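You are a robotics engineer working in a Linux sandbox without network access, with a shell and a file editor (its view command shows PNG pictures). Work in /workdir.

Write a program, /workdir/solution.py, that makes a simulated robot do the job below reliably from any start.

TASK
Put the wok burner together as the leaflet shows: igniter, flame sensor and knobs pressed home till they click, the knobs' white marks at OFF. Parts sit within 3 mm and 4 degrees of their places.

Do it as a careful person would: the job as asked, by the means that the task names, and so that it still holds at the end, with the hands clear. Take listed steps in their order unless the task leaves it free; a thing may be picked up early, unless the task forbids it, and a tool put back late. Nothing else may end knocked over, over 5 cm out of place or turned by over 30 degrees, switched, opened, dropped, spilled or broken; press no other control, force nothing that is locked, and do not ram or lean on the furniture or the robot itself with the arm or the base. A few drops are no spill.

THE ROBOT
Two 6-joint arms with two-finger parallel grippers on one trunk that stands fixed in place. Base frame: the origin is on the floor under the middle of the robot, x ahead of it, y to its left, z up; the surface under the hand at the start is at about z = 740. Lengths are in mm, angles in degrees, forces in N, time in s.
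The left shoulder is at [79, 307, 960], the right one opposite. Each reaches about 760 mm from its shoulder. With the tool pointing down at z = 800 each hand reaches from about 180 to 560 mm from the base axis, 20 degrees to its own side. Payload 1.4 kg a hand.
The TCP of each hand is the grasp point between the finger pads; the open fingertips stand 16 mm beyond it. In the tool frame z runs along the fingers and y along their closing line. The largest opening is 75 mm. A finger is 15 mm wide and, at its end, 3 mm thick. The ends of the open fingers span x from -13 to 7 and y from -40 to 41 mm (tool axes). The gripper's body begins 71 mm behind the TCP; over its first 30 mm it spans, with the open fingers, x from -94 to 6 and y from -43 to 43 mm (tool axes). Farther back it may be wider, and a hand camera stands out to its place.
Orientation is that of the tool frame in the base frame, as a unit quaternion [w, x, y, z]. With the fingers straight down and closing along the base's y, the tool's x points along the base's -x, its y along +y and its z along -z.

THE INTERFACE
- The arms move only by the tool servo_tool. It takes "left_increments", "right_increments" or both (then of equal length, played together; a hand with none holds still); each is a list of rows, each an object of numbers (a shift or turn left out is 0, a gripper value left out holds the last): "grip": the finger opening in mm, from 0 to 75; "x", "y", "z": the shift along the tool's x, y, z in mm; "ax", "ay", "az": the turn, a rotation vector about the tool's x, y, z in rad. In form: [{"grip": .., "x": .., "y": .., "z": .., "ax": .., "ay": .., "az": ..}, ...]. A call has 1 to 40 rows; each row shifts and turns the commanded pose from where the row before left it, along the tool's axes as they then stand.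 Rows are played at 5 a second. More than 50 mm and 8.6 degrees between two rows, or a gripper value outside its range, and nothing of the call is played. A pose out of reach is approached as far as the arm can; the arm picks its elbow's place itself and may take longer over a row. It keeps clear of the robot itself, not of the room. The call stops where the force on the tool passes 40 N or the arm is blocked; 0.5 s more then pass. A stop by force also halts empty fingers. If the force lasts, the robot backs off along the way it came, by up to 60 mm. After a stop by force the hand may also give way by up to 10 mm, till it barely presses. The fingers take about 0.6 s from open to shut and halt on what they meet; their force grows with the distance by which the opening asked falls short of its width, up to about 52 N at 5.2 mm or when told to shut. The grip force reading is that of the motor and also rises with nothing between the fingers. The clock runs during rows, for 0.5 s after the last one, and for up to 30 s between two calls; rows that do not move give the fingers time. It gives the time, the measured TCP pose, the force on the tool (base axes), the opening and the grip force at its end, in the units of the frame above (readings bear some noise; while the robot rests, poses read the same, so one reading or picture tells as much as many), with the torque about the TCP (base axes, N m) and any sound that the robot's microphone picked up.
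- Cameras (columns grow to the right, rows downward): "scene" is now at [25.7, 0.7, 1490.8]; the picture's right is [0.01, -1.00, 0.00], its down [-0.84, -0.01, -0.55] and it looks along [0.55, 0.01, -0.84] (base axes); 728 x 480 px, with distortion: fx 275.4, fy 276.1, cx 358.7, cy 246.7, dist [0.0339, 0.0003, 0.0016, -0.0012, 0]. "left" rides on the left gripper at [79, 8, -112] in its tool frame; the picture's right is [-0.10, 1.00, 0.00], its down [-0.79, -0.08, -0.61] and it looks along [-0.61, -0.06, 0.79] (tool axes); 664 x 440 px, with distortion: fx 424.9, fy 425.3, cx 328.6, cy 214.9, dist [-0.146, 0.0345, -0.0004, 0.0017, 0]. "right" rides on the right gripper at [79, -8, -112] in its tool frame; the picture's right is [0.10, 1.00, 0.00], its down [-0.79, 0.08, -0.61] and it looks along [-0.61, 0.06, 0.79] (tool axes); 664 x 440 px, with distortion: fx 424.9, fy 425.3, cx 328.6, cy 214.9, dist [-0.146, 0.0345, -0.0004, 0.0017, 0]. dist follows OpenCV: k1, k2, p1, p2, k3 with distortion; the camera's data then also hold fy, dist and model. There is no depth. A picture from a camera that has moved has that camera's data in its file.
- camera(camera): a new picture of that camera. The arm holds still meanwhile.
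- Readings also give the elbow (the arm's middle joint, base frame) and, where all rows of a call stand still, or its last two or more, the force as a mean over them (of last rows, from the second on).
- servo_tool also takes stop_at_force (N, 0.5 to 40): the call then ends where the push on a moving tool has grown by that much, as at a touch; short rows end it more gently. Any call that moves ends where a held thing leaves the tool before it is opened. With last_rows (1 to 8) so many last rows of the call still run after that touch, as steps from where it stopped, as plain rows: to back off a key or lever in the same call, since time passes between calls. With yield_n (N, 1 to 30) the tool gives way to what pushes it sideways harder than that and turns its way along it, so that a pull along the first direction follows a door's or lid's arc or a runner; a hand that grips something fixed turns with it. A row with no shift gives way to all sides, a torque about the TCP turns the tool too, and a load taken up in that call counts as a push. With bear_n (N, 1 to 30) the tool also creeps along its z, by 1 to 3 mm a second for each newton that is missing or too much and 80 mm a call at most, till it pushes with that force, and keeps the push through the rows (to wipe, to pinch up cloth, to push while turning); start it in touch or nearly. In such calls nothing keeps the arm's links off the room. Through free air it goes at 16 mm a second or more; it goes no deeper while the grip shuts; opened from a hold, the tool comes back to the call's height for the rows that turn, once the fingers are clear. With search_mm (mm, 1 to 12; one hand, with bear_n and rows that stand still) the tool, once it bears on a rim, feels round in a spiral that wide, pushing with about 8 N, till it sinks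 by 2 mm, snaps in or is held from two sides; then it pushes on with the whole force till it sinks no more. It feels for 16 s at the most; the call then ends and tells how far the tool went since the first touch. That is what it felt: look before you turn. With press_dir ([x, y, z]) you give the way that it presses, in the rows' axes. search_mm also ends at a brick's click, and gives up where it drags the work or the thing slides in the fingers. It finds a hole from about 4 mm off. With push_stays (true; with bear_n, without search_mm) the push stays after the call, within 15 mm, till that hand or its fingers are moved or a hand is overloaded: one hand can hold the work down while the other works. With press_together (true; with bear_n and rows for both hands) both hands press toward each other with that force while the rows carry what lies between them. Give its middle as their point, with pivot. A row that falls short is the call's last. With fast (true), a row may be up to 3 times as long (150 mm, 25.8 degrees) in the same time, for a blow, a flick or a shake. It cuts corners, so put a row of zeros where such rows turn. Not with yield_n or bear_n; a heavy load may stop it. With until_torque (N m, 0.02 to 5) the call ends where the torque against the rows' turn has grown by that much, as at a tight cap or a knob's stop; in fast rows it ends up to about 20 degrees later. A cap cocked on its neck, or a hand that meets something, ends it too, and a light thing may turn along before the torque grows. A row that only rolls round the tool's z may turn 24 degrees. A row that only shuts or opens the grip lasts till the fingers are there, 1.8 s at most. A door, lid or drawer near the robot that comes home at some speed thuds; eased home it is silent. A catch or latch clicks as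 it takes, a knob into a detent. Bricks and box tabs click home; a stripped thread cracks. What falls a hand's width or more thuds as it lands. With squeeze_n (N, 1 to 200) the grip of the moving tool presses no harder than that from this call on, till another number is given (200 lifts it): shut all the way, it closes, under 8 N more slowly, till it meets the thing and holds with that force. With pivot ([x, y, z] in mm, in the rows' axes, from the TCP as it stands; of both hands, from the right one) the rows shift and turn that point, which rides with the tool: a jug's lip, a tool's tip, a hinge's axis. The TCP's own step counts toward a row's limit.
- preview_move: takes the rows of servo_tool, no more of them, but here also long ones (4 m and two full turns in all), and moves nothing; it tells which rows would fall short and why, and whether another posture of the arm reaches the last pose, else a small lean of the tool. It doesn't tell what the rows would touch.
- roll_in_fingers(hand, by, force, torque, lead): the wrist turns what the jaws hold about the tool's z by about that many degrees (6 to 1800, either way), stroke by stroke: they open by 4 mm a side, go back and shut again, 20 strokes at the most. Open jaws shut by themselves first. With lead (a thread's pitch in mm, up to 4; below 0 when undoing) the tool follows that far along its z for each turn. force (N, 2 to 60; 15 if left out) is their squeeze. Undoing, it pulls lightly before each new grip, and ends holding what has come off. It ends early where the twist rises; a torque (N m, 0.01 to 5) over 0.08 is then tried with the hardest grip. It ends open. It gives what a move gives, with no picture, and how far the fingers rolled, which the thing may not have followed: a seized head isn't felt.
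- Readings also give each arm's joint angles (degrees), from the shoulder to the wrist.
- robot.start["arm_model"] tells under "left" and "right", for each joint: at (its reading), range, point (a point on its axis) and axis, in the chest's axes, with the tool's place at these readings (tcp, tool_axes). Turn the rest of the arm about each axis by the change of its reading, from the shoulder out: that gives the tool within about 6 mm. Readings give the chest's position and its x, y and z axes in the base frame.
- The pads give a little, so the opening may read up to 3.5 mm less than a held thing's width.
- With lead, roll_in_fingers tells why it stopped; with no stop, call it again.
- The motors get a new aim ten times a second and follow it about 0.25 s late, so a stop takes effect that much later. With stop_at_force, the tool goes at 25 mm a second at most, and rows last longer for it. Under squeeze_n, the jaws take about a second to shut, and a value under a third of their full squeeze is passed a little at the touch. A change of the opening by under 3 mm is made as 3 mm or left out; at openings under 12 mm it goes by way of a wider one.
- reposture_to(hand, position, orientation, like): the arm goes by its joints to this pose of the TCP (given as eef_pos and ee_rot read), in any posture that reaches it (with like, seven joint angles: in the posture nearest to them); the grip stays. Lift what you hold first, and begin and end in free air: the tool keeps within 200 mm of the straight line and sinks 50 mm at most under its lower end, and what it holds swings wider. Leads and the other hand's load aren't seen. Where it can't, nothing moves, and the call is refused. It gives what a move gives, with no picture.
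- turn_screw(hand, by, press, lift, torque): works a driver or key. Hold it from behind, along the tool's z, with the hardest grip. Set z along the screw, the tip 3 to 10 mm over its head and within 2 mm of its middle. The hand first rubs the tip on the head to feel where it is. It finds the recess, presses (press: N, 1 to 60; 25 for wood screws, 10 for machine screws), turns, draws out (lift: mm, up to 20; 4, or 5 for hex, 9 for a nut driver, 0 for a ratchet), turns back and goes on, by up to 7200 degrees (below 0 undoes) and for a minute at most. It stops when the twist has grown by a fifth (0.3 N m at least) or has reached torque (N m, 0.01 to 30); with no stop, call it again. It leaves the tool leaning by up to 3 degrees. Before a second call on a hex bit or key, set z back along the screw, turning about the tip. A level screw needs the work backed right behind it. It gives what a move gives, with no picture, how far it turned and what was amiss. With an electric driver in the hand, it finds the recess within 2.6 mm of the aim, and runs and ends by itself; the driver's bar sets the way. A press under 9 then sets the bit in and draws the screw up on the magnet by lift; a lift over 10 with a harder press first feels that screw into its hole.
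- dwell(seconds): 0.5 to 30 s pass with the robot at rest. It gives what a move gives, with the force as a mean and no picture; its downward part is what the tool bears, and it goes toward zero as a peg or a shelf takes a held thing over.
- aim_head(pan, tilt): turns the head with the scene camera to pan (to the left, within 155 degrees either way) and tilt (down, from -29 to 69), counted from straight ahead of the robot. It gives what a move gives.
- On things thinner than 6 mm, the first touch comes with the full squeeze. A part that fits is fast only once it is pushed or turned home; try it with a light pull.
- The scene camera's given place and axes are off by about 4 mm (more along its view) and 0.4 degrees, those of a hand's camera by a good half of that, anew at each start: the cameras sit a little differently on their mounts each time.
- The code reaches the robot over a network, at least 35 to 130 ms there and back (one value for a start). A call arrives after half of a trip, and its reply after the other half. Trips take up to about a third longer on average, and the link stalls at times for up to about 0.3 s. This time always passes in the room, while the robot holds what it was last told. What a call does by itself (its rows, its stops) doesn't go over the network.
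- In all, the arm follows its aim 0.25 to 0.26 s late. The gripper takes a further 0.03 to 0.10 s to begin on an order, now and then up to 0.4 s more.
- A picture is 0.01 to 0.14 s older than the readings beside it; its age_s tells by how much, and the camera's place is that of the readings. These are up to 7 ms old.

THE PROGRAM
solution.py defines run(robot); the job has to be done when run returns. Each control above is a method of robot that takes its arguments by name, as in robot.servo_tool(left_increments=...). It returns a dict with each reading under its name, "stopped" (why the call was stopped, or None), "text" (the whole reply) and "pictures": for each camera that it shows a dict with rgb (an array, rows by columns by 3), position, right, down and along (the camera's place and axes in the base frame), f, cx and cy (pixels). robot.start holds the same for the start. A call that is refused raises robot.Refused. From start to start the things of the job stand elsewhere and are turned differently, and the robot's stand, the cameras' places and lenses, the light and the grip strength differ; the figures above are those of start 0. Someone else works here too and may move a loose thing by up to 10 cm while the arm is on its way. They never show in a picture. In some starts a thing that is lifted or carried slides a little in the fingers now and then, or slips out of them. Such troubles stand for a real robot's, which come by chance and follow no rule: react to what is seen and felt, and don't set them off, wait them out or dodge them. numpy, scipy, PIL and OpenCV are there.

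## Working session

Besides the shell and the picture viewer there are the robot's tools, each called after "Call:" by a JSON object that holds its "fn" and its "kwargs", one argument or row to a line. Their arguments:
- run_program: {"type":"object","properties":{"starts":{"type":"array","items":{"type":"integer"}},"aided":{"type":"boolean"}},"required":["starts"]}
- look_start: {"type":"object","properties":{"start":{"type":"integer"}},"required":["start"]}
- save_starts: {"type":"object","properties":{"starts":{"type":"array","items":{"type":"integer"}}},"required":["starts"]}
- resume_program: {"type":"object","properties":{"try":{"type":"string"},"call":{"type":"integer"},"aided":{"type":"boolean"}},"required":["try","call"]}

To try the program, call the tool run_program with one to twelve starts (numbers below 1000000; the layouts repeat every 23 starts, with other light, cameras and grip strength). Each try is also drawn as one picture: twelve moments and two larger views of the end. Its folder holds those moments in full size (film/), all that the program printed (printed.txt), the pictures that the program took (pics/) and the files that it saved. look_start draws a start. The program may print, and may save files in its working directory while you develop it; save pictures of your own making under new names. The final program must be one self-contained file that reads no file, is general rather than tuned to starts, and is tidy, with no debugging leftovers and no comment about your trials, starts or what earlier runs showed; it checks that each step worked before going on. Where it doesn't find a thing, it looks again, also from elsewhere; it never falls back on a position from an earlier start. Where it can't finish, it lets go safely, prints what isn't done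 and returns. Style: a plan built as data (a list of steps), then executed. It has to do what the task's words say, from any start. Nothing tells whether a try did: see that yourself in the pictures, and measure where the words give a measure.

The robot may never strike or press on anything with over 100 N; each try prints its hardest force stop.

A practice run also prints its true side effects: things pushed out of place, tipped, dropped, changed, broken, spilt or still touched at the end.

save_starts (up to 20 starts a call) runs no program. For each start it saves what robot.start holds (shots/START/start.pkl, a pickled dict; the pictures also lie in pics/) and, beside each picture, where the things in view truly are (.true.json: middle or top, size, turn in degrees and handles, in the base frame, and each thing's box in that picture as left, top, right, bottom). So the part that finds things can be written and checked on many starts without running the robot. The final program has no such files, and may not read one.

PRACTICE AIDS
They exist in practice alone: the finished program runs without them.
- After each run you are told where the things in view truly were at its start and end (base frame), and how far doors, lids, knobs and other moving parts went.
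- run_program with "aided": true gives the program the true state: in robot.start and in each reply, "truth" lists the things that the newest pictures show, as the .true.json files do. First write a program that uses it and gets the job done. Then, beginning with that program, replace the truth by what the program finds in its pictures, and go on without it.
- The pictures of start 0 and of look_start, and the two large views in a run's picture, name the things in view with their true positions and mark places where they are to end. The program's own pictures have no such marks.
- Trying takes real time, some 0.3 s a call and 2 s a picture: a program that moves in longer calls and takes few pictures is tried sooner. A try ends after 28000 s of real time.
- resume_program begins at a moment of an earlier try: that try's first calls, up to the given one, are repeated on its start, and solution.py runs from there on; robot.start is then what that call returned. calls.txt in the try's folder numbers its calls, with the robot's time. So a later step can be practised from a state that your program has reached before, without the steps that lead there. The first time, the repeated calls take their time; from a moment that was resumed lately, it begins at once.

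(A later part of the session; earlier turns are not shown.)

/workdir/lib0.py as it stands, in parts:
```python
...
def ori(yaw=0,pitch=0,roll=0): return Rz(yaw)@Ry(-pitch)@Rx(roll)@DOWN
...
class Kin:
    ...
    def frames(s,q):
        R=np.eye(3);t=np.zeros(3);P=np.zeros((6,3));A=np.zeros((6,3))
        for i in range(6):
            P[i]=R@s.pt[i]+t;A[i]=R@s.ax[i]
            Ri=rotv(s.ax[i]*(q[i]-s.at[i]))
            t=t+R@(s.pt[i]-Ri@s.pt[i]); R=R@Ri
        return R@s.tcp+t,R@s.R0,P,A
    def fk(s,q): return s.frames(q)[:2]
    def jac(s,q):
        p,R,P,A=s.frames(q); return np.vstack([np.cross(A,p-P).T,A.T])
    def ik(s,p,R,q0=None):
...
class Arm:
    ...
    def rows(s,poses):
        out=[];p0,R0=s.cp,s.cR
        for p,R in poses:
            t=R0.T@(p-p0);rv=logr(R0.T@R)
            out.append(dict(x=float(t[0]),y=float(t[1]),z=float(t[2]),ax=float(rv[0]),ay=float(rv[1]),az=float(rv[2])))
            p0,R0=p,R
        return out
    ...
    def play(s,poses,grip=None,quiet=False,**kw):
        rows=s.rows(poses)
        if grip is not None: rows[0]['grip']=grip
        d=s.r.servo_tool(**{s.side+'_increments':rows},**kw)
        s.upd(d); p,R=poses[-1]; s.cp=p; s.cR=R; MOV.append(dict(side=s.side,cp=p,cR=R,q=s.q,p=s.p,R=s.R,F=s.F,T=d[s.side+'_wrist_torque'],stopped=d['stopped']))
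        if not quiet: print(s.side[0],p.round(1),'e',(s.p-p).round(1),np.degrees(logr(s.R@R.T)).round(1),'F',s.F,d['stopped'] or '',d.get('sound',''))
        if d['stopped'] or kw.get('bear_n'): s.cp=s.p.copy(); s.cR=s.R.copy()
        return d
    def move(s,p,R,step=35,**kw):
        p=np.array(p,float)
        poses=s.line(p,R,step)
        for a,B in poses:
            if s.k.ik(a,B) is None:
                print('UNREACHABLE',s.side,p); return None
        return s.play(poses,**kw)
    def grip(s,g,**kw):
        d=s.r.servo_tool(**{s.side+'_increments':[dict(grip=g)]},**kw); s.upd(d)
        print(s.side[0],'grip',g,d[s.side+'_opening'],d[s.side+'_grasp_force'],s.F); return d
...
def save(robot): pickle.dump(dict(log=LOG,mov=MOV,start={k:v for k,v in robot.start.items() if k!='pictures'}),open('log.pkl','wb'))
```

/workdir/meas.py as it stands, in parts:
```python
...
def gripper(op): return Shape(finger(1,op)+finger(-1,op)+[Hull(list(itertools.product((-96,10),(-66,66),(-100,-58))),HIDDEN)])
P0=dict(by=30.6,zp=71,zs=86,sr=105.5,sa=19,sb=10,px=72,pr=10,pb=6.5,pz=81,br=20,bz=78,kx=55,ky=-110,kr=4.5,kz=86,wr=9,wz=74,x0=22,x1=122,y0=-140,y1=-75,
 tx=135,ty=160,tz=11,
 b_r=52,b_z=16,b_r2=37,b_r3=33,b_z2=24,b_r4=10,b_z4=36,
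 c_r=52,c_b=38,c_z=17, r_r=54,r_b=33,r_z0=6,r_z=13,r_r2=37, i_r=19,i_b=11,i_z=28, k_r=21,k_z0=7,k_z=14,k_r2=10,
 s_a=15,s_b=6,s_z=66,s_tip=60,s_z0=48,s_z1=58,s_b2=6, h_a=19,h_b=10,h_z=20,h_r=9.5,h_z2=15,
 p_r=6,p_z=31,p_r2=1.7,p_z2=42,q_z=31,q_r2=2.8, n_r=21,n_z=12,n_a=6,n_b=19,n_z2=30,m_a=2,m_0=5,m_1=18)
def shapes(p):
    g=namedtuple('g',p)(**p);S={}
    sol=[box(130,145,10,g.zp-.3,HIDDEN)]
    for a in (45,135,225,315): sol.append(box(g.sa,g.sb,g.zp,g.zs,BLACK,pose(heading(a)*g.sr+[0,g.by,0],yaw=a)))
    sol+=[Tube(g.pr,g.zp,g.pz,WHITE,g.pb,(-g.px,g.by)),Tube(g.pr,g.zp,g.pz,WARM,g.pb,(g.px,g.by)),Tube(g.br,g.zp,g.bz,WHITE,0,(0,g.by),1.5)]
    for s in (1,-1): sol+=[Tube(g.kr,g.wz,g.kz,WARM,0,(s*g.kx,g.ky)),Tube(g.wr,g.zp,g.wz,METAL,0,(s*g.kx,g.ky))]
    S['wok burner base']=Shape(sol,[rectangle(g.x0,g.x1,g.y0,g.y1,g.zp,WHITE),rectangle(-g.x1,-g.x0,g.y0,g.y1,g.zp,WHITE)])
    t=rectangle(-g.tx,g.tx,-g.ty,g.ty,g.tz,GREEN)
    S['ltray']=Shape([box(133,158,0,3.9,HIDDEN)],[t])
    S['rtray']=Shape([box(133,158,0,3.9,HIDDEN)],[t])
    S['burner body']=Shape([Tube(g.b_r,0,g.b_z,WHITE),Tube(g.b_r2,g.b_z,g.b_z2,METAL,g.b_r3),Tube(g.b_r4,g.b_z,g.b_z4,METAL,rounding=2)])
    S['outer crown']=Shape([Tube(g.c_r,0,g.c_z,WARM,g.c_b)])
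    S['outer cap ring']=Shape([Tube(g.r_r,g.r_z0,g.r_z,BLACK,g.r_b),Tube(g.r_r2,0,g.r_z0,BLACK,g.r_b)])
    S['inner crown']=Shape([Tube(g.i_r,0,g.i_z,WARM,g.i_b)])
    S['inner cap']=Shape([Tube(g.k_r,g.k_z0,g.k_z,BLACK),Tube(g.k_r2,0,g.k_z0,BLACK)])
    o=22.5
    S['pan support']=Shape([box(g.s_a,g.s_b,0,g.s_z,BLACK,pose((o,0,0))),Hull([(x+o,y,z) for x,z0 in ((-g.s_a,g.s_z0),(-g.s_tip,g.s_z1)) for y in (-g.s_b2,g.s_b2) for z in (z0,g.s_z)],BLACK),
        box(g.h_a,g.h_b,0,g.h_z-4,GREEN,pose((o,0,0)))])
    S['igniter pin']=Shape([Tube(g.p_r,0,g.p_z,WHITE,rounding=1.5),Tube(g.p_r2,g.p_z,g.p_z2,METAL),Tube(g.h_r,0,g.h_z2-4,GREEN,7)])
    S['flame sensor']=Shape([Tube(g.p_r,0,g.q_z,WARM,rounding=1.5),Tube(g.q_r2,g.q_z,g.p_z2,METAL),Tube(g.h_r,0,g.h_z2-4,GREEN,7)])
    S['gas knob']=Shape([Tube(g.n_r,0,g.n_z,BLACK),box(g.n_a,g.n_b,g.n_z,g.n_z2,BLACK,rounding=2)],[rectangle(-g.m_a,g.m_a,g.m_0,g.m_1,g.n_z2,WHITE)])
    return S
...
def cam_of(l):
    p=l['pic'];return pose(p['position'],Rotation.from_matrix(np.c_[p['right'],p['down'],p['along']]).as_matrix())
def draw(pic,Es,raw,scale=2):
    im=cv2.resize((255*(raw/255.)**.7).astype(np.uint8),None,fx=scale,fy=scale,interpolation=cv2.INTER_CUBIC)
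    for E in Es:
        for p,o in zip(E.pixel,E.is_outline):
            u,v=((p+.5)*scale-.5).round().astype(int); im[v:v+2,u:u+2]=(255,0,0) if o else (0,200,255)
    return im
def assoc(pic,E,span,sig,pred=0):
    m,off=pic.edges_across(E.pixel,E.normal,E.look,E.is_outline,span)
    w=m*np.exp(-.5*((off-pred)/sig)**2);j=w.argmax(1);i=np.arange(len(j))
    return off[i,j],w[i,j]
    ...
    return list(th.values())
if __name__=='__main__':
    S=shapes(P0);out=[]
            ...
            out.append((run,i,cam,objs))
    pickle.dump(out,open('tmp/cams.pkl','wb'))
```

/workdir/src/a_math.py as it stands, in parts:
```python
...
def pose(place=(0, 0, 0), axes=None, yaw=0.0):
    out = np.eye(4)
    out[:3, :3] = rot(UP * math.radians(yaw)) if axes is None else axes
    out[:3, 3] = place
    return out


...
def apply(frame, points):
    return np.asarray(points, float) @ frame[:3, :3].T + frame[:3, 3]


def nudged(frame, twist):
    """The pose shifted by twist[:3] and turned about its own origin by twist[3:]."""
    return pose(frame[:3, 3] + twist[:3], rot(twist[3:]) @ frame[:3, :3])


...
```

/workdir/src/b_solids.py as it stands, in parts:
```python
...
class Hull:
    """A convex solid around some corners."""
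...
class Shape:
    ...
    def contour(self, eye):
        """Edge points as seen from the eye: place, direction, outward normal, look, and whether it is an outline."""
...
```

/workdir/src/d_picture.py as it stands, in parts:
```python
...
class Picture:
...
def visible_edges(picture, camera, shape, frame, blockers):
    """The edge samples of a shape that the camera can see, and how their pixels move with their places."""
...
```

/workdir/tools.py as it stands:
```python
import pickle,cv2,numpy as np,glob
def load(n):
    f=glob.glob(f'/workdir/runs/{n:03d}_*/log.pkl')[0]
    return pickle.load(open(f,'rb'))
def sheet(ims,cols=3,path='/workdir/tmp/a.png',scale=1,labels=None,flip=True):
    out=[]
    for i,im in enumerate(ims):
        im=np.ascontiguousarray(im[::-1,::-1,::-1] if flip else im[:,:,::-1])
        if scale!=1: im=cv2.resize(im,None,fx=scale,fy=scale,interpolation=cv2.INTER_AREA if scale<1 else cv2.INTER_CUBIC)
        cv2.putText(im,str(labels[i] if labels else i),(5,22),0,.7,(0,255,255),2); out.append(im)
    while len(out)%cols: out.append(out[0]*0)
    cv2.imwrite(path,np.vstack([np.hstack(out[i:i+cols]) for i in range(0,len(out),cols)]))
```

```bash
cd /workdir && cat > meas2.py <<'EOF'
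from meas import *
import sys,json,os
def refine(items,P,fixed=(),iters=(2,1.5,1.2,1,1)):
    # items: list of dict(l,cam,objs:[(name,key)]), poses dict key->pose
    views,poses=items;names=[k for k in P if k not in fixed];keys=list(poses);P=dict(P);Pp=dict(P);p0={k:v.copy() for k,v in poses.items()}
    n=len(names)+3*len(keys)+6*len(views)
    for sig in iters:
        S=shapes(P);Sd=[shapes({**P,k:P[k]+1e-3}) for k in names]
        dep={nm:[j for j in range(len(names)) if S[nm].rows.shape==Sd[j][nm].rows.shape and not np.allclose(S[nm].rows,Sd[j][nm].rows,atol=1e-7,rtol=0)] for nm in S}
        H=np.zeros((n,n));b=np.zeros(n);tot=0;ss=0
        for vi,v in enumerate(views):
            l=v['l'];pic=v.setdefault('pic',Picture(l['pic']));cam=v['cam'];mount=inv(pose(l['p'],l['R']))@cam_of(l)
            B=[(gripper(l['opening']),cam@inv(mount))]+[(S[nm],poses[k]) for nm,k in v['objs']];v['E']=[]
            for nm,k in v['objs']:
                f=poses[k];E,keep=visible_edges(pic,cam,S[nm],f,B);v['E'].append(E)
                if len(keep)<3: continue
                d,w=assoc(pic,E,5,sig);J=np.zeros((len(d),n));eye=apply(inv(f),cam[:3,3]);c0=S[nm].contour(eye)[0]
                for j in dep[nm]:
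                    c1=Sd[j][nm].contour(eye)[0]
                    if c1.shape==c0.shape: J[:,j]=(((c1-c0)[keep]@f[:3,:3].T*E.slope).sum(1)/1e-3).clip(-20,20)
                o=len(names)+3*keys.index(k);J[:,o:o+2]=E.slope[:,:2];J[:,o+2]=np.cross(E.place-f[:3,3],E.slope)[:,2]
                o=len(names)+3*len(keys)+6*vi;J[:,o:o+6]=-np.c_[E.slope,np.cross(E.place-cam[:3,3],E.slope)]
                c=np.flatnonzero(np.abs(J).sum(0));Jc=J[:,c];H[np.ix_(c,c)]+=Jc.T@(Jc*w[:,None]);b[c]+=Jc.T@(w*d);tot+=w.sum();ss+=(w*d*d).sum()
        for j,k in enumerate(names): H[j,j]+=1;b[j]+=(Pp[k]-P[k])*.1
        for j,k in enumerate(keys):
            o=len(names)+3*j;W=np.array([30,30,1e5]);e=gap(poses[k],p0[k])[[0,1,5]];H[range(o,o+3),range(o,o+3)]+=W;b[o:o+3]+=W*e
        for vi in range(len(views)):
            o=len(names)+3*len(keys)+6*vi;H[range(o,o+6),range(o,o+6)]+=[.1]*3+[3e3]*3
        x=np.linalg.solve(H,b);sd=np.sqrt(np.diag(np.linalg.inv(H)))
        for j,k in enumerate(names): P[k]+=x[j]
        for j,k in enumerate(keys): a=x[len(names)+3*j:][:3];poses[k]=nudged(poses[k],np.array([a[0],a[1],0,0,0,a[2]]))
        for vi,v in enumerate(views): v['cam']=nudged(v['cam'],x[len(names)+3*len(keys)+6*vi:][:6])
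        print('sig',sig,'w',round(tot),'rms',np.sqrt(ss/tot).round(2))
    print(' '.join(f'{k}={P[k]:.1f}'+('?' if sd[j]>.3 else '') for j,k in enumerate(names)))
    return P
if __name__=='__main__':
    views=[];poses={};Ds={}
    for run,i,cam,objs in pickle.load(open('tmp/cams.pkl','rb')):
        D=Ds.setdefault(run,None) or load(run);Ds[run]=D;ob=[]
        for nm,f in objs:
            k=(run,nm,*f[:2,3].tolist());poses.setdefault(k,f);ob.append((nm,k))
        views.append(dict(l=D['log'][i],cam=cam,objs=ob,id=(run,i)))
    P=refine((views,poses),P0,fixed=('zs','c_z','i_z','s_z','n_z2'),iters=(3,3,2,2,1.5,1.2,1,1))
    json.dump(P,open('tmp/P.json','w'))
    ims={v['id']:draw(v['pic'],v['E'],v['l']['pic']['rgb']) for v in views}
    pickle.dump((ims,[(v['id'],v['cam']) for v in views]),open('tmp/ims.pkl','wb'))
EOF
time python3 meas2.py; python3 -c "
from tools import *
ims,_=pickle.load(open('tmp/ims.pkl','rb'))
c=lambda k,x,y:ims[k][::-1,::-1][y:y+440,x:x+664]
sheet([c((6,2),200,440),c((6,4),400,400),c((6,17),400,400),c((6,13),380,130),c((6,14),520,380),c((9,15),200,440),c((9,16),660,380),c((9,21),500,420),c((6,18),0,300)],3,flip=False)"
```

```text
sig 3 w 13135 rms 1.15
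sig 3 w 13508 rms 0.94
sig 2 w 12941 rms 0.74
sig 2 w 12998 rms 0.71
sig 1.5 w 12519 rms 0.59
sig 1.2 w 12124 rms 0.51
sig 1 w 11749 rms 0.45
sig 1 w 11819 rms 0.44
by=30.3 zp=70.1 sr=105.0 sa=18.4 sb=9.5 px=72.0 pr=9.8 pb=6.0 pz=81.9 br=20.1 bz=76.9 kx=55.0 ky=-109.7 kr=3.9 kz=85.6 wr=9.0 wz=73.8 x0=21.9 x1=121.3 y0=-137.7 y1=-72.3 tx=134.9 ty=159.3 tz=10.0 b_r=51.9 b_z=16.1 b_r2=37.1 b_r3=32.9 b_z2=23.2 b_r4=11.2 b_z4=35.2 c_r=51.9 c_b=38.1 r_r=54.0 r_b=32.6 r_z0=7.0 r_z=12.8 r_r2=37.0? i_r=19.0 i_b=10.2 k_r=21.0 k_z0=7.1 k_z=13.2 k_r2=10.6? s_a=14.7 s_b=6.0 s_tip=60.1 s_z0=46.6 s_z1=56.7 s_b2=5.7 h_a=18.7 h_b=9.7 h_z=19.8 h_r=10.1 h_z2=15.8 p_r=6.1 p_z=31.2 p_r2=1.5 p_z2=41.9 q_z=31.3 q_r2=2.9 n_r=20.9 n_z=12.2 n_a=6.4 n_b=19.6 m_a=1.7 m_0=2.7 m_1=18.7
real	0m41.952s
user	0m41.639s
sys	0m1.146s
```

View /workdir/tmp/a.png

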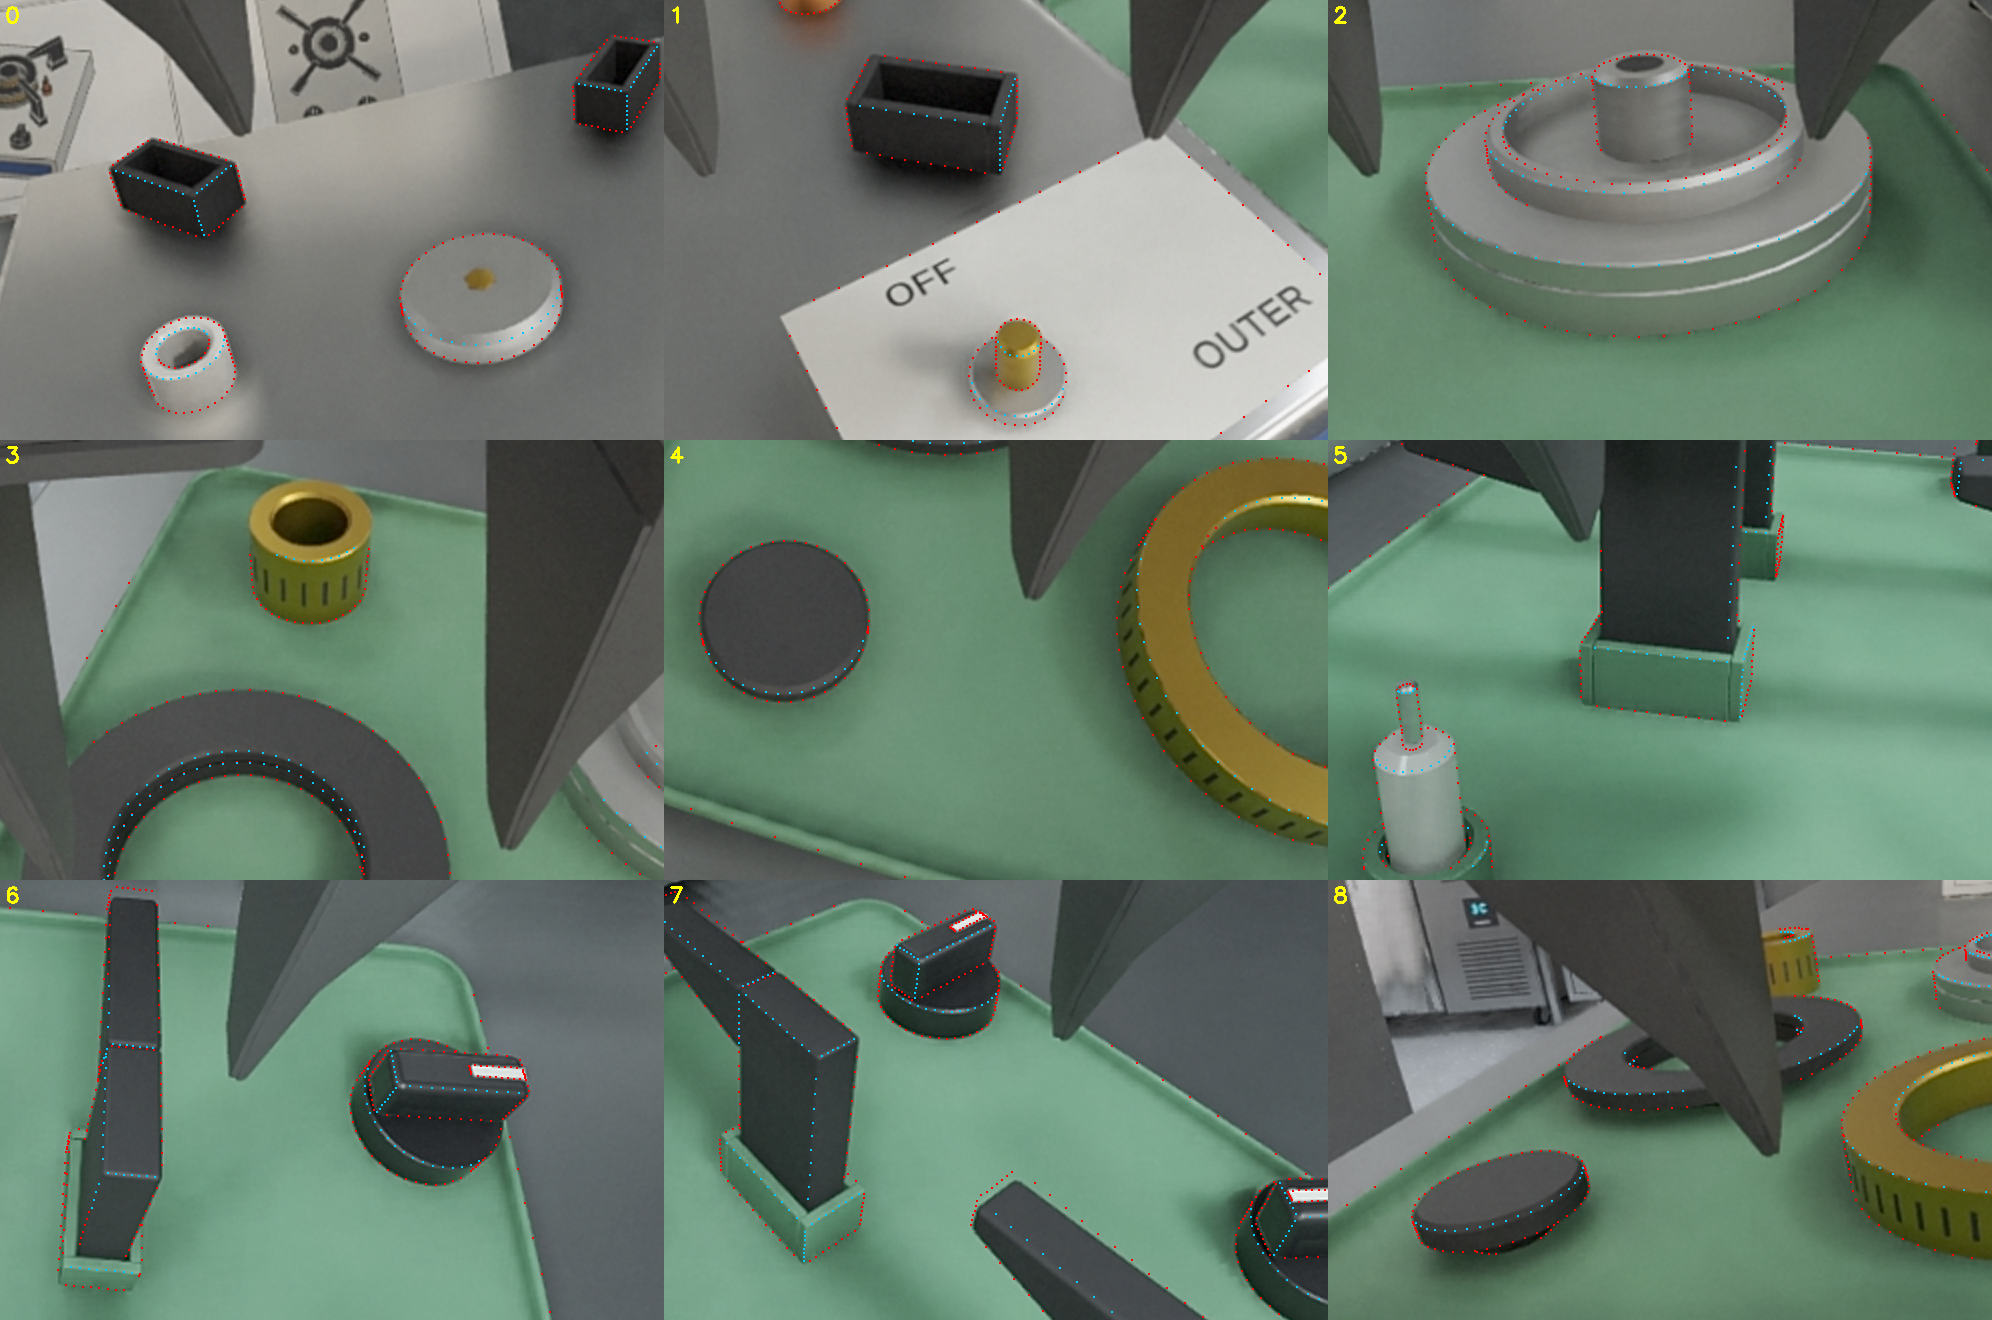

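```bash
cd /workdir && python3 - <<'EOF'
s=open('meas.py').read()
s=s.replace("Hull([(x+o,y,z) for x,z0 in ((-g.s_a,g.s_z0),(-g.s_tip,g.s_z1)) for y in (-g.s_b2,g.s_b2) for z in (z0,g.s_z)],BLACK)","Hull([(x+o,y,z) for x,z0,z1,w in ((-g.s_a,g.s_z0,g.s_z,g.s_b),(-g.s_tip,g.s_z1,g.s_z2,g.s_b2)) for y in (-w,w) for z in (z0,z1)],BLACK)").replace("s_b2=6,","s_b2=5,s_z2=63,")
s=s.replace("box(g.n_a,g.n_b,g.n_z,g.n_z2,BLACK,rounding=2)","Hull([(x*a,y*b,z) for a,b,z in ((g.n_a,g.n_b,g.n_z),(g.n_a2,g.n_b2,g.n_z2)) for x in (-1,1) for y in (-1,1)],BLACK,2)").replace("n_z2=30,","n_z2=30,n_a2=6,n_b2=19,")
s=s.replace("i_b=11","i_b=12").replace("pb=6.5","pb=6.7")
open('meas.py','w').write(s)
EOF
python3 meas2.py | tail -2
cat > t2.py <<'EOF'
from meas import *
import lib0
_,cams=pickle.load(open('tmp/ims.pkl','rb'));Ds={r:load(r) for r in (6,9)}
np.set_printoptions(suppress=True,linewidth=200)
for run in (6,9):
    rows=[]
    for (r,i),cam in cams:
        if r!=run or (r,i)==(9,23): continue
        D=Ds[r];l=D['log'][i];K=lib0.Kin(D['start'],l['side']);T=pose(l['p'],l['R']);mount=inv(T)@cam_of(l)
        e=gap(T,cam@inv(mount));p,R,P,A=K.frames(l['q']);J=K.jac(l['q'])
        com=[P[0],(P[1]+P[2])/2,(P[2]+P[3])/2,P[3],P[4],p+R@[-44,0,-100]];m=[0,1.3,1.0,.4,.4,.8]
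        tau=np.array([sum(A[j]@np.cross(com[k]-P[j],[0,0,-9.81e-3*m[k]]) for k in range(j,6)) for j in range(6)])
        rows.append((e,J,tau,T));print(i,np.degrees(l['q']).round(0),e[:3].round(1),np.degrees(e[3:]).round(1),'dq',np.degrees(np.linalg.solve(J,e)).round(2),'tau',tau.round(1)[1:])
    W=np.array([1,1,1,200,200,200])
    for name,f in (('offsets',lambda e,J,tau,T:J),('off+tool',lambda e,J,tau,T:np.c_[J,np.kron(np.eye(2),T[:3,:3])]),('off+tool+comp',lambda e,J,tau,T:np.c_[J,np.kron(np.eye(2),T[:3,:3]),(J*tau)[:,1:]]),('off+tool+comp+lash',lambda e,J,tau,T:np.c_[J,np.kron(np.eye(2),T[:3,:3]),(J*tau)[:,1:],(J*np.tanh(tau/.05))[:,3:]])):
        A=np.vstack([f(*r)*W[:,None] for r in rows]);b=np.concatenate([r[0]*W for r in rows]);n=A.shape[1]
        sd=np.array(([.03]*6+[1.5]*3+[.003]*3+[.01]*8)[:n])
        x=np.linalg.solve(A.T@A+np.diag(.5/sd**2),A.T@b);res=(b-A@x).reshape(-1,6)/W
        print(name,'res mm',res[:,:3].std(0).round(2),'deg',np.degrees(res[:,3:].std(0)).round(2),'x',np.degrees(x[:6]).round(2),x[6:9].round(1),np.degrees(x[9:]).round(2))
EOF
python3 t2.py
```

```text
sig 1 w 12171 rms 0.42
by=30.2 zp=70.1 sr=104.9 sa=18.4 sb=9.5 px=72.0 pr=9.8 pb=6.0 pz=81.9 br=20.1 bz=76.9 kx=54.9 ky=-109.7 kr=3.9 kz=85.6 wr=9.0 wz=73.7 x0=21.9 x1=121.2 y0=-137.7 y1=-72.4 tx=135.1 ty=159.4 tz=10.0 b_r=51.9 b_z=16.0 b_r2=37.1 b_r3=32.9 b_z2=23.2 b_r4=11.2 b_z4=35.2 c_r=51.9 c_b=38.2 r_r=54.1 r_b=32.6 r_z0=7.0 r_z=12.8 r_r2=37.0? i_r=19.0 i_b=12.6 k_r=21.0 k_z0=7.1 k_z=13.2 k_r2=10.6? s_a=14.7 s_b=6.0 s_tip=60.0 s_z0=46.7 s_z1=56.5 s_b2=5.8 s_z2=62.8 h_a=18.6 h_b=9.7 h_z=19.8 h_r=10.1 h_z2=15.7 p_r=6.1 p_z=31.0 p_r2=1.6 p_z2=41.8 q_z=31.2 q_r2=2.9 n_r=20.9 n_z=12.4 n_a=5.3 n_b=21.5 n_a2=6.9 n_b2=18.9 m_a=1.7 m_0=2.6 m_1=18.6
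0 [16. 55. 35. 85. 90.  2.] [ 0.4 -0.7 -0.4] [ 1.5 -0.5 -2. ] dq [ 0.72  0.25 -0.4   0.11  1.42 -1.4 ] tau [12.2  5.3  0.3 -0.   0. ]
1 [16. 52. 36. 68. 91.  1.] [-0.9 -2.7 -1.2] [ 2.  -0.3 -1.6] dq [ 0.92  0.3  -0.32  0.24  1.55 -1.47] tau [12.3  5.7  0.7 -0.   0. ]
2 [15. 53. 47. 52. 90.  1.] [-1.2 -2.8 -1. ] [ 2.1 -0.3 -1.5] dq [ 0.91  0.13 -0.07  0.15  1.62 -1.53] tau [12.7  6.   0.8 -0.   0. ]
3 [16. 60. 38. 76. 90.  2.] [ 0.1 -0.1 -0.6] [ 1.5 -0.4 -2. ] dq [ 0.64  0.03  0.07 -0.11  1.45 -1.45] tau [12.8  5.4  0.3 -0.   0. ]
4 [24. 53. 53. 60. 90. -1.] [-0.1 -0.1 -1.2] [ 1.8 -0.6 -1.8] dq [ 0.66  0.18 -0.07  0.03  1.52 -1.53] tau [12.4  5.7  0.5  0.   0. ]
5 [ 7. 63. 34. 83. 90.  2.] [ 0.5 -0.9  0.2] [ 1.3 -0.2 -2.1] dq [ 0.71  0.26 -0.57  0.23  1.29 -1.42] tau [12.8  5.3  0.2 -0.   0. ]
6 [  3.  48.  59.  58.  70. -54.] [-0.4 -2.6 -2.1] [ 1.6 -0.5 -1.8] dq [ 0.81 -0.12  0.56 -0.32  1.32 -1.41] tau [11.9  5.7  0.5  0.2  0. ]
7 [ 9. 49. 65. 26. 86. -4.] [-1.5 -0.8 -2.3] [ 2.3 -0.1 -0.9] dq [ 0.68  0.06  0.19  0.15  1.62 -1.61] tau [12.5  6.1  1.   0.   0. ]
8 [18. 34. 85. 51. 91.  4.] [-0.9 -0.2 -0.4] [ 1.6 -0.6 -2. ] dq [ 0.83 -0.24  0.47 -0.34  1.51 -1.46] tau [10.1  5.4  0.4 -0.   0. ]
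9 [ 18.  24. 108.  18.  92.   4.] [-2.3 -0.7 -0.9] [ 2.  -0.6 -1.4] dq [ 0.95 -0.22  0.57 -0.31  1.59 -1.44] tau [ 8.8  5.4  0.8 -0.   0. ]
10 [ 25.  58.  37.  85.  90. -84.] [ 2.7 -1.4 -0.1] [ 1.2 -0.3 -2. ] dq [ 0.43  1.19 -2.03  1.05  1.18 -1.61] tau [12.4  5.3  0.2  0.   0. ]
11 [-13.  50.  59.  70.  90.  -3.] [-0.9 -1.8 -0.2] [ 1.   0.1 -2.2] dq [ 0.73 -0.51  0.97 -0.54  0.96 -1.49] tau [11.8  5.3  0.2 -0.  -0. ]
12 [-15.  39.  88.  58.  90.  -5.] [-0.6 -3.  -0.4] [ 0.8  0.  -2.5] dq [ 1.05 -0.47  0.87 -0.58  0.92 -1.36] tau [10.1  4.8  0.  -0.  -0. ]
13 [-26.  71.  28.  86.  90.  -1.] [ 1.4 -3.4 -0.8] [ 0.6  0.4 -2.5] dq [ 0.91 -0.1   0.4  -0.24  0.86 -1.5 ] tau [13.2  5.2  0.  -0.  -0. ]
14 [-35.  43.  81.  61.  91. -10.] [-0.5 -3.7 -1.2] [ 0.5  0.4 -2.3] dq [ 0.9  -0.51  1.24 -0.71  0.71 -1.39] tau [10.6  4.9  0.  -0.  -0. ]
15 [-14.  49.  70.  37.  88.  -3.] [-2.4 -2.6 -1.4] [ 1.4  0.5 -1.5] dq [ 0.66 -0.52  1.22 -0.54  1.   -1.43] tau [12.1  5.8  0.7  0.   0. ]
16 [-22.  58.  57.  33.  89.  -2.] [ 0.1 -4.3 -2.6] [ 1.4  2.4 -1.4] dq [ 0.97  1.62 -3.14  3.25  1.63 -1.48] tau [13.1  6.   0.9  0.   0. ]
17 [-13.  35. 107.   4.  88.  -2.] [-3.2 -1.9 -1.1] [ 1.6  0.6 -1.1] dq [ 0.67 -0.35  0.77 -0.13  1.15 -1.29] tau [9.9 5.  0.9 0.  0. ]
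18 [-22.   6. 151. -11.  83. -10.] [-2.6 -3.2 -0.8] [ 1.7  0.5 -1.2] dq [ 1.36 -0.6   0.98 -0.48  1.51 -0.88] tau [4.9 4.  0.9 0.1 0. ]
19 [-31.  24. 124.  -3.  84.  -9.] [-2.8 -5.4 -1.1] [ 1.5  0.7 -1.1] dq [ 1.1  -0.73  1.47 -0.76  1.36 -0.97] tau [8.1 4.6 0.9 0.  0. ]
offsets res mm [0.97 1.46 0.6 ] deg [0.26 0.41 0.1 ] x [ 0.77 -0.29  0.79 -0.42  1.23 -1.44] [] []
off+tool res mm [0.86 1.34 0.53] deg [0.23 0.41 0.1 ] x [ 0.56 -0.02  0.72 -0.65  1.08 -1.61] [-0.  -1.6 -1.9] [-0.11  0.09  0.04]
off+tool+comp res mm [0.87 1.32 0.59] deg [0.23 0.36 0.1 ] x [ 0.56 -0.7   1.13 -0.68  1.12 -1.61] [ 0.1 -1.7 -0.4] [-0.07  0.11  0.04  0.04 -0.09  0.5  -0.41  0.  ]
off+tool+comp+lash res mm [0.85 1.26 0.59] deg [0.22 0.36 0.11] x [ 0.54 -0.68  1.   -0.18  1.15 -1.63] [ 0.2 -1.9 -0.3] [-0.05  0.1   0.04  0.04 -0.07  0.66 -0.02  0.   -0.59 -0.18  0.  ]
12 [ 0. 27. 90. 64. 90.  0.] [0.7 1.4 0.9] [-0.9 -1.4  0.7] dq [ 0.68 -1.19  1.3  -1.47  0.9   0.  ] tau [ 9.   5.2  0.2 -0.  -0. ]
13 [  8.  31. 103.  46.  90.   8.] [-0.7  0.7  1.4] [-0.5 -1.1  0.4] dq [ 0.47 -1.16  1.3  -1.18  0.69  0.03] tau [ 9.   4.7  0.2 -0.  -0. ]
14 [ -7.  31. 104.  45.  90.  -6.] [-0.5  0.3  1.2] [-0.7 -1.   0.5] dq [ 0.32 -1.19  1.43 -1.34  0.53 -0.17] tau [ 9.   4.6  0.2 -0.  -0. ]
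15 [  0.   5. 148.  -7.  90.   0.] [-2.3  0.4  3.5] [-0.7 -0.8  0.1] dq [ 0.48 -1.54  1.02 -0.28  0.74 -0.07] tau [ 5.1  4.3  0.9 -0.  -0. ]
16 [ 10.  34.  90.  56.  90. -80.] [-1.4 -0.3  2.2] [-0.5 -1.1  0.1] dq [ 0.3  -1.29  1.66 -1.33  0.73  0.17] tau [ 9.8  5.   0.2  0.  -0. ]
17 [ -5.  34.  90.  56.  90. -95.] [-0.7 -0.6  1.8] [-0.3 -1.1  0.6] dq [-0.02 -1.31  1.75 -1.54  0.2  -0.61] tau [ 9.7  5.   0.2 -0.   0. ]
18 [-6. 34. 91. 55. 90. 84.] [-0.2 -0.4  0.8] [-0.7 -1.2  0.5] dq [ 0.19 -1.18  1.59 -1.69  0.56 -0.29] tau [ 9.7  5.   0.2 -0.   0. ]
19 [-4. 54. 55. 71. 90. -3.] [-0.6  0.   0.7] [-0.5 -1.   0.4] dq [ 0.19 -1.7   2.81 -2.16  0.47 -0.17] tau [12.1  5.3  0.2 -0.  -0. ]
20 [  0.  14. 122.  14.  90.   0.] [-1.9 -0.   2.8] [-0.5 -0.8  0.2] dq [ 0.23 -1.19  1.13 -0.75  0.46 -0.23] tau [ 7.3  5.2  0.8 -0.  -0. ]
21 [ -2.  29.  98.  39.  76. -45.] [-1.7  0.3  2. ] [-0.9 -1.   0.4] dq [ 0.41 -1.34  1.65 -1.3   0.88 -0.23] tau [ 9.3  5.3  0.5  0.1 -0. ]
22 [-4. 40. 68. 57. 89. -3.] [-1.   2.1  1.7] [-0.5 -1.   0.7] dq [ 0.42 -1.51  2.22 -1.75  0.35 -0.41] tau [11.   5.7  0.5  0.  -0. ]
25 [ 8. 53. 64. 44. 93.  7.] [-1.8  1.   0.6] [-0.6 -0.8  0.1] dq [ 0.37 -1.25  2.27 -1.69  0.72  0.03] tau [12.4  5.7  0.6 -0.  -0. ]
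26 [23. 45. 60. 54. 91.  4.] [-1.9  1.9  0.7] [-0.6 -1.2  0.2] dq [ 0.63 -1.34  2.33 -1.82  1.09  0.09] tau [11.8  5.8  0.6 -0.  -0. ]
27 [28. 46. 62. 37. 92.  2.] [-2.4  1.1  2.9] [-0.4 -1.3  0. ] dq [ 0.56 -1.61  2.57 -1.94  1.14 -0.13] tau [12.2  6.1  0.9 -0.  -0. ]
28 [34. 62. 27. 81. 89. -5.] [-1.5  2.6  1.1] [-0.2 -1.6  0.3] dq [ 0.7  -4.13  7.83 -4.86  1.12  0.22] tau [12.9  5.4  0.4  0.  -0. ]
offsets res mm [1.12 0.78 1.29] deg [0.21 0.19 0.17] x [ 0.4  -1.04  1.39 -1.22  0.69 -0.09] [] []
off+tool res mm [0.9  0.65 0.96] deg [0.2  0.21 0.17] x [ 0.28 -0.6   1.12 -1.3   0.64 -0.21] [ 0.7  1.1 -2.1] [ 0.06 -0.16 -0.01]
off+tool+comp res mm [0.72 0.62 0.56] deg [0.19 0.24 0.17] x [ 0.29 -1.83  1.37 -1.3   0.67 -0.2 ] [ 0.4  1.1 -0.1] [ 0.02 -0.13 -0.01  0.08 -0.02  0.44  0.17  0.  ]
off+tool+comp+lash res mm [0.72 0.62 0.56] deg [0.19 0.24 0.17] x [ 0.29 -1.83  1.37 -1.18  0.67 -0.2 ] [ 0.4  1.1 -0.1] [ 0.02 -0.13 -0.01  0.08 -0.02  0.44  0.14  0.   -0.12  0.03  0.  ]
```

```bash
cd /workdir
cat > e1.py <<'EOF'
def run(robot):
    np.set_printoptions(suppress=True,linewidth=200)
    Rr=Arm(robot,'right');K=Rr.k
    Rr.move([400,-100,930],ori(25,10))
    Rr.move([480,-30,880],ori(32,20))
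    q0=K.ik(Rr.cp,Rr.cR)
    def go(qs,**kw):
        Rr.play([K.fk(q) for q in qs],quiet=True,**kw)
        return np.degrees(K.ik(Rr.p,Rr.R,Rr.q)-q0).round(2)
    def dith(q,amp): return [q+np.radians(amp)*a for a in (1,-1,.8,-.8,.6,-.6,.4,-.4,.2,-.2,0)]
    print('rest',go([q0]))
    for amp in (.5,1,.3): print('dith',amp,go(dith(q0,np.ones(6)*amp)),(Rr.p-Rr.cp).round(1))
    for a in (.1,.2,.3,.4,.5,.6,.8,1,1.2,1,.8,.6,.4,.2,0,-.2,-.4,-.6,-.8,-.6,-.4,-.2,0):
        print(a,go([q0+np.radians(a)*np.array([1,-1,1,1,1,1])])*[1,-1,1,1,1,1],Rr.F)
    print('descents')
    R=ori(32,20);P=np.array([480,-30,880.])
    for mode in ('plain','dither.2','dither.4'):
        Rr.move(P+[0,0,15],R,quiet=True);q=K.ik(Rr.cp,R);go(dith(q,np.ones(6)*.5));print(mode,(Rr.p-Rr.cp).round(1))
        for z in (12,9,6,3):
            if mode=='plain': Rr.move(P+[0,0,z],R,step=1)
            else:
                a=np.radians(float(mode[6:]));go([K.ik(P+[0,0,z+3-3*min(k,4)/4],R)+a*(-1)**k*min(1,(7-k)/3) for k in range(1,8)]);print((Rr.p-Rr.cp).round(1))
    # stiffness: press on the table in front of the base
    Rr.move([330,-20,860],ori(45,10));Rr.grip(0);R=ori(45,10)
    for z in (770,760,752,746,740,730,720,710,700,720,740,760,800):
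        Rr.move([330,-20,z],R,step=10);qc=K.ik(Rr.cp,Rr.cR);J=K.jac(Rr.q)
        print('    dq',np.degrees(qc-K.ik(Rr.p,Rr.R,Rr.q)).round(2),'tau',(J.T@np.r_[Rr.F/1000,Rr.d['right_wrist_torque']]).round(2))
    Rr.move([330,-20,770],R)
    d=Rr.play([(Rr.cp,Rr.cR)]*10,bear_n=20);print(d['text'].split('head pan')[1],Rr.p)
    Rr.move(Rr.p+[0,0,50],Rr.R)
    save(robot)
EOF
cat lib0.py e1.py > solution.py
```

```text
(no output)
```

Call:
{"fn": "run_program", "kwargs": {
  "starts": [13]
}}

```text
start 13: the program ran to its end; ended at 81 s after 65 calls; force stops 0; side effects: none; picture: runs/010_start13/film.png
truly, at the start (base frame, mm): wok burner base middle [595.0, 7.0, 783.0], turned -89.0 degrees; burner body middle [542.0, 242.0, 762.0], turned -96.0 degrees; outer crown middle [383.0, 258.0, 752.0], turned -96.0 degrees; outer cap ring middle [474.0, 373.0, 750.0], turned -96.0 degrees; inner crown middle [585.0, 374.0, 758.0], turned -96.0 degrees; inner cap middle [361.0, 396.0, 751.0], turned -96.0 degrees; pan support middle [410.0, -248.0, 777.0], turned -90.0 degrees; pan support middle [410.0, -368.0, 777.0], turned -90.0 degrees; pan support middle [485.0, -248.0, 777.0], turned -90.0 degrees; pan support middle [485.0, -368.0, 777.0], turned -90.0 degrees; igniter pin middle [340.0, -245.0, 765.0], turned -90.0 degrees; flame sensor middle [340.0, -345.0, 765.0], turned -90.0 degrees; gas knob middle [580.0, -232.0, 759.0], turned -89.0 degrees; gas knob middle [581.0, -376.0, 759.0], turned 51.0 degrees; burner parts tray middle [445.0, -305.0, 750.0], turned -90.0 degrees; burner parts tray middle [463.0, 306.0, 745.0], turned -96.0 degrees
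truly, at the end (base frame, mm): wok burner base middle [595.0, 7.0, 783.0], turned -89.0 degrees; burner body middle [542.0, 242.0, 762.0], turned -96.0 degrees; outer crown middle [383.0, 258.0, 752.0], turned -96.0 degrees; outer cap ring middle [474.0, 373.0, 750.0], turned -96.0 degrees; inner crown middle [585.0, 374.0, 758.0], turned -96.0 degrees; inner cap middle [361.0, 396.0, 751.0], turned -96.0 degrees; burner parts tray middle [445.0, -305.0, 750.0], turned -90.0 degrees; burner parts tray middle [463.0, 306.0, 745.0], turned -96.0 degrees
  0.1]
r [330. -20. 860.] e [ 1.1 -0.3 -0.9] [-0.1  0.3 -0.2] F [1.8 2.2 1.1]  
r grip 0 0.0 37.7 [-0.2  0.3 -0.4]
r [330. -20. 770.] e [2.8 2.  4.5] [ 0.2 -0.2 -0. ] F [-0.2 -0.4  0.7]  
    dq [ 0.07  0.2   0.9  -0.81 -0.03  0.07] tau [-0.06 -0.18  0.02  0.1   0.04  0.  ]
r [330. -20. 760.] e [2.5 2.5 3.7] [ 0.2 -0.2 -0. ] F [-0.9 -0.7  1.8]  
    dq [-0.01  0.1   0.88 -0.69 -0.05 -0.01] tau [ 0.05 -0.43  0.11  0.3  -0.05  0.02]
r [330. -20. 752.] e [2.  2.  5.1] [ 0.2 -0.2 -0. ] F [0.1 0.2 3.8]  
    dq [-0.01  0.43  0.68 -0.81 -0.05 -0.01] tau [ 0.02 -1.48 -0.86 -0.07 -0.    0.01]
r [330. -20. 746.] e [ 1.7  2.3 10.7] [ 0.2 -0.2  0.1] F [-3.4 -4.3  5.2]  
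    dq [-0.08  1.21  0.84 -1.76 -0.05  0.02] tau [-0.19 -0.85  1.14  1.31  0.08 -0.05]
r [330. -20. 740.] e [ 1.8  2.2 16.7] [ 0.2 -0.2 -0. ] F [-1.9 -1.8  8. ]  
    dq [-0.05  2.07  0.98 -2.75 -0.06 -0.05] tau [ 0.08 -2.44 -0.53  0.64 -0.01 -0.03]
r [330. -20. 730.] e [ 2.1  1.8 26.3] [ 0.  -0.2 -0. ] F [-2.7 -4.3 14.1]  
    dq [-0.01  3.38  1.31 -4.55 -0.11 -0.  ] tau [-0.39 -4.2  -0.75  1.25  0.19 -0.07]
r [330. -20. 720.] e [ 1.9  1.9 35.9] [ 0.  -0.2 -0. ] F [-5.4 -5.  18.7]  
    dq [-0.04  4.85  1.35 -6.06 -0.11 -0.03] tau [ 0.16 -5.44 -0.71  1.82 -0.05  0.01]
r [330. -20. 710.] e [ 1.9  1.8 45.1] [-0.2  0.1 -0.1] F [-5.1 -5.5 25. ]  
    dq [-0.01  6.03  1.8  -8.06 -0.08 -0.06] tau [-0.03 -7.72 -1.83  1.93  0.02 -0.04]
r [330. -20. 700.] e [ 1.6  2.3 54.7] [-0.8  0.6  0. ] F [-6.  -6.6 30.7]  
    dq [ -0.11   6.97   2.81 -10.77  -0.13  -0.05] tau [-0.07 -9.51 -2.29  2.43  0.06 -0.05]
r [330. -20. 720.] e [ 2.8  1.5 35.8] [-0.4  0.4 -0.2] F [-1.1  0.9 17.2]  
    dq [ 0.13  4.24  2.46 -7.28 -0.03 -0.03] tau [ 0.51 -6.22 -3.15  0.25 -0.2   0.1 ]
r [330. -20. 740.] e [ 2.2  1.6 16.9] [-0.1 -0.1 -0. ] F [ 0.2 -0.3  7.9]  
    dq [-0.    1.9   1.35 -3.26 -0.16  0.  ] tau [-0.13 -2.84 -1.44  0.12  0.08 -0.03]
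r [330. -20. 760.] e [ 1.9  0.9 -2.2] [-0.2  0.1 -0.1] F [ 2.1  2.6 -1.1]  
    dq [ 0.08 -0.8   0.86 -0.29 -0.06  0.03] tau [ 0.11 -0.27 -1.12 -0.82 -0.11  0.04]
r [330. -20. 800.] e [ 0.3 -0.8 -2.1] [-0.3  0.2 -0.1] F [-0.2 -1.  -1.1]  
    dq [ 0.1  -0.43  0.18 -0.08 -0.01  0.05] tau [-0.21  0.54  0.55  0.2   0.06 -0.02]
r [330. -20. 770.] e [0.9 1.3 2.9] [ 0.2 -0.2  0.1] F [0.5 0.7 1.3]  
r [330. -20. 770.] e [  2.    1.9 -14. ] [-1.   0.9 -0.1] F [-4.5 -4.  16.9]  
, tilt: [-0.6, 58.1] [332.  -18.1 756. ]
r [332.  -18.1 806. ] e [  3.1   1.7 -36.5] [ 0.4 -0.3  0. ] F [-0.5 -0.2 -2.1]
```

```bash
cd /workdir && head -45 runs/010*/printed.txt | cut -c1-150
```

```text
r [ 400. -100.  930.] e [-2.  2.  3.] [ 0.1  0.2 -0.2] F [-2.4 -2.1 -1.6]  
r [480. -30. 880.] e [-1.7 -1.5  0.2] [-0.3 -0.1 -0.2] F [-5.8 -4.  -1. ]  
rest [ 0.07 -0.68  1.1  -0.44  0.42  0.28]
dith 0.5 [ 0.05 -0.26 -0.01 -0.07  0.07 -0.15] [0.5 0.5 2.3]
dith 1 [ 0.03 -0.34  0.01 -0.02  0.1   0.04] [0.4 0.3 2.8]
dith 0.3 [-0.08 -0.09  0.56 -0.36 -0.08 -0.12] [-0.5 -1.  -1.8]
0.1 [ 0.08 -0.04  0.32 -0.12  0.05  0.02] [-0.8 -0.4 -0.6]
0.2 [0.14 0.16 0.4  0.01 0.07 0.08] [ 4.2  2.5 -0.1]
0.3 [-0.05  0.11  0.36  0.1  -0.01  0.01] [0.6 0.8 1. ]
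0.4 [0.14 0.1  0.18 0.27 0.04 0.09] [6.7 3.1 0.6]
0.5 [ 0.31  0.01 -0.61  1.33  0.44  0.07] [-0.7 -1.1 -0.8]
0.6 [ 0.33  0.21 -0.34  1.12  0.37  0.1 ] [6.1 3.9 1. ]
0.8 [0.55 0.35 0.5  0.91 0.43 0.35] [1.5 1.1 0.4]
1 [0.92 0.7  0.87 1.2  1.2  0.85] [-5.1 -3.9 -1.1]
1.2 [0.9  0.72 0.7  1.62 1.13 0.85] [-1.3 -1.8 -1.5]
1 [0.86 0.94 1.44 0.62 1.16 0.91] [1.5 1.1 0.8]
0.8 [0.64 0.78 0.79 0.95 1.05 0.93] [-6.4 -3.9 -0.5]
0.6 [0.57 0.92 0.86 0.45 0.63 0.3 ] [-0.4 -0.3 -0.2]
0.4 [ 0.5   0.48 -0.02  0.89  0.6   0.23] [-0.2  1.1 -0.1]
0.2 [0.24 0.44 0.29 0.1  0.33 0.25] [2.4 2.  0.8]
0 [ 0.06  0.12 -0.22  0.43  0.34  0.06] [-1.9 -1.2 -0.9]
-0.2 [-0.11 -0.18 -0.69  0.14 -0.03  0.07] [-0.6  0.3 -0.2]
-0.4 [-0.24 -0.58 -1.21  0.29  0.03 -0.08] [-3.3 -2.  -1.3]
-0.6 [-0.53 -0.48 -0.8  -0.64 -0.53 -0.55] [3.5 2.3 0.6]
-0.8 [-0.52 -0.84 -1.22 -0.3  -0.38 -0.57] [-2.8 -0.7  0. ]
-0.6 [-0.48 -0.64 -0.51 -0.69 -0.39 -0.49] [0.9 1.1 0.1]
-0.4 [-0.37 -0.55 -0.33 -0.79 -0.38 -0.53] [0.2 0.6 0.2]
-0.2 [-0.28 -0.59 -0.18 -0.6  -0.33 -0.42] [ 0.4  1.5 -1.1]
0 [-0.21 -0.4  -0.25 -0.12 -0.37 -0.34] [ 1.9  0.5 -0.2]
descents
plain [ 1.6  0.4 -0.5]
r [480. -30. 892.] e [ 0.5 -0.5 -1.1] [-0.1  0.1  0.2] F [6.9 3.3 1.1]  
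r [480. -30. 889.] e [ 0.7 -0.4  0. ] [-0.1  0.1  0.2] F [ 1.   1.1 -0.2]  
r [480. -30. 886.] e [0.7 0.  1.3] [-0.1 -0.1  0.2] F [4.7 3.1 0.2]  
r [480. -30. 883.] e [ 0.  -0.2  0.1] [-0.  -0.   0.2] F [6.4 4.  0.1]  
dither.2 [0.2 0.4 0.8]
[ 0.9  0.5 -0.3]
[1.  0.1 0.6]
[ 1.  -0.3 -1.4]
[0.5 0.4 0.3]
dither.4 [ 1.  -1.6 -0.8]
[ 0.8 -0.3  1.6]
[ 1.6 -0.1  0.7]
[-1.1 -0.7 -1.7]
[ 1.3 -0.1  0.1]
```

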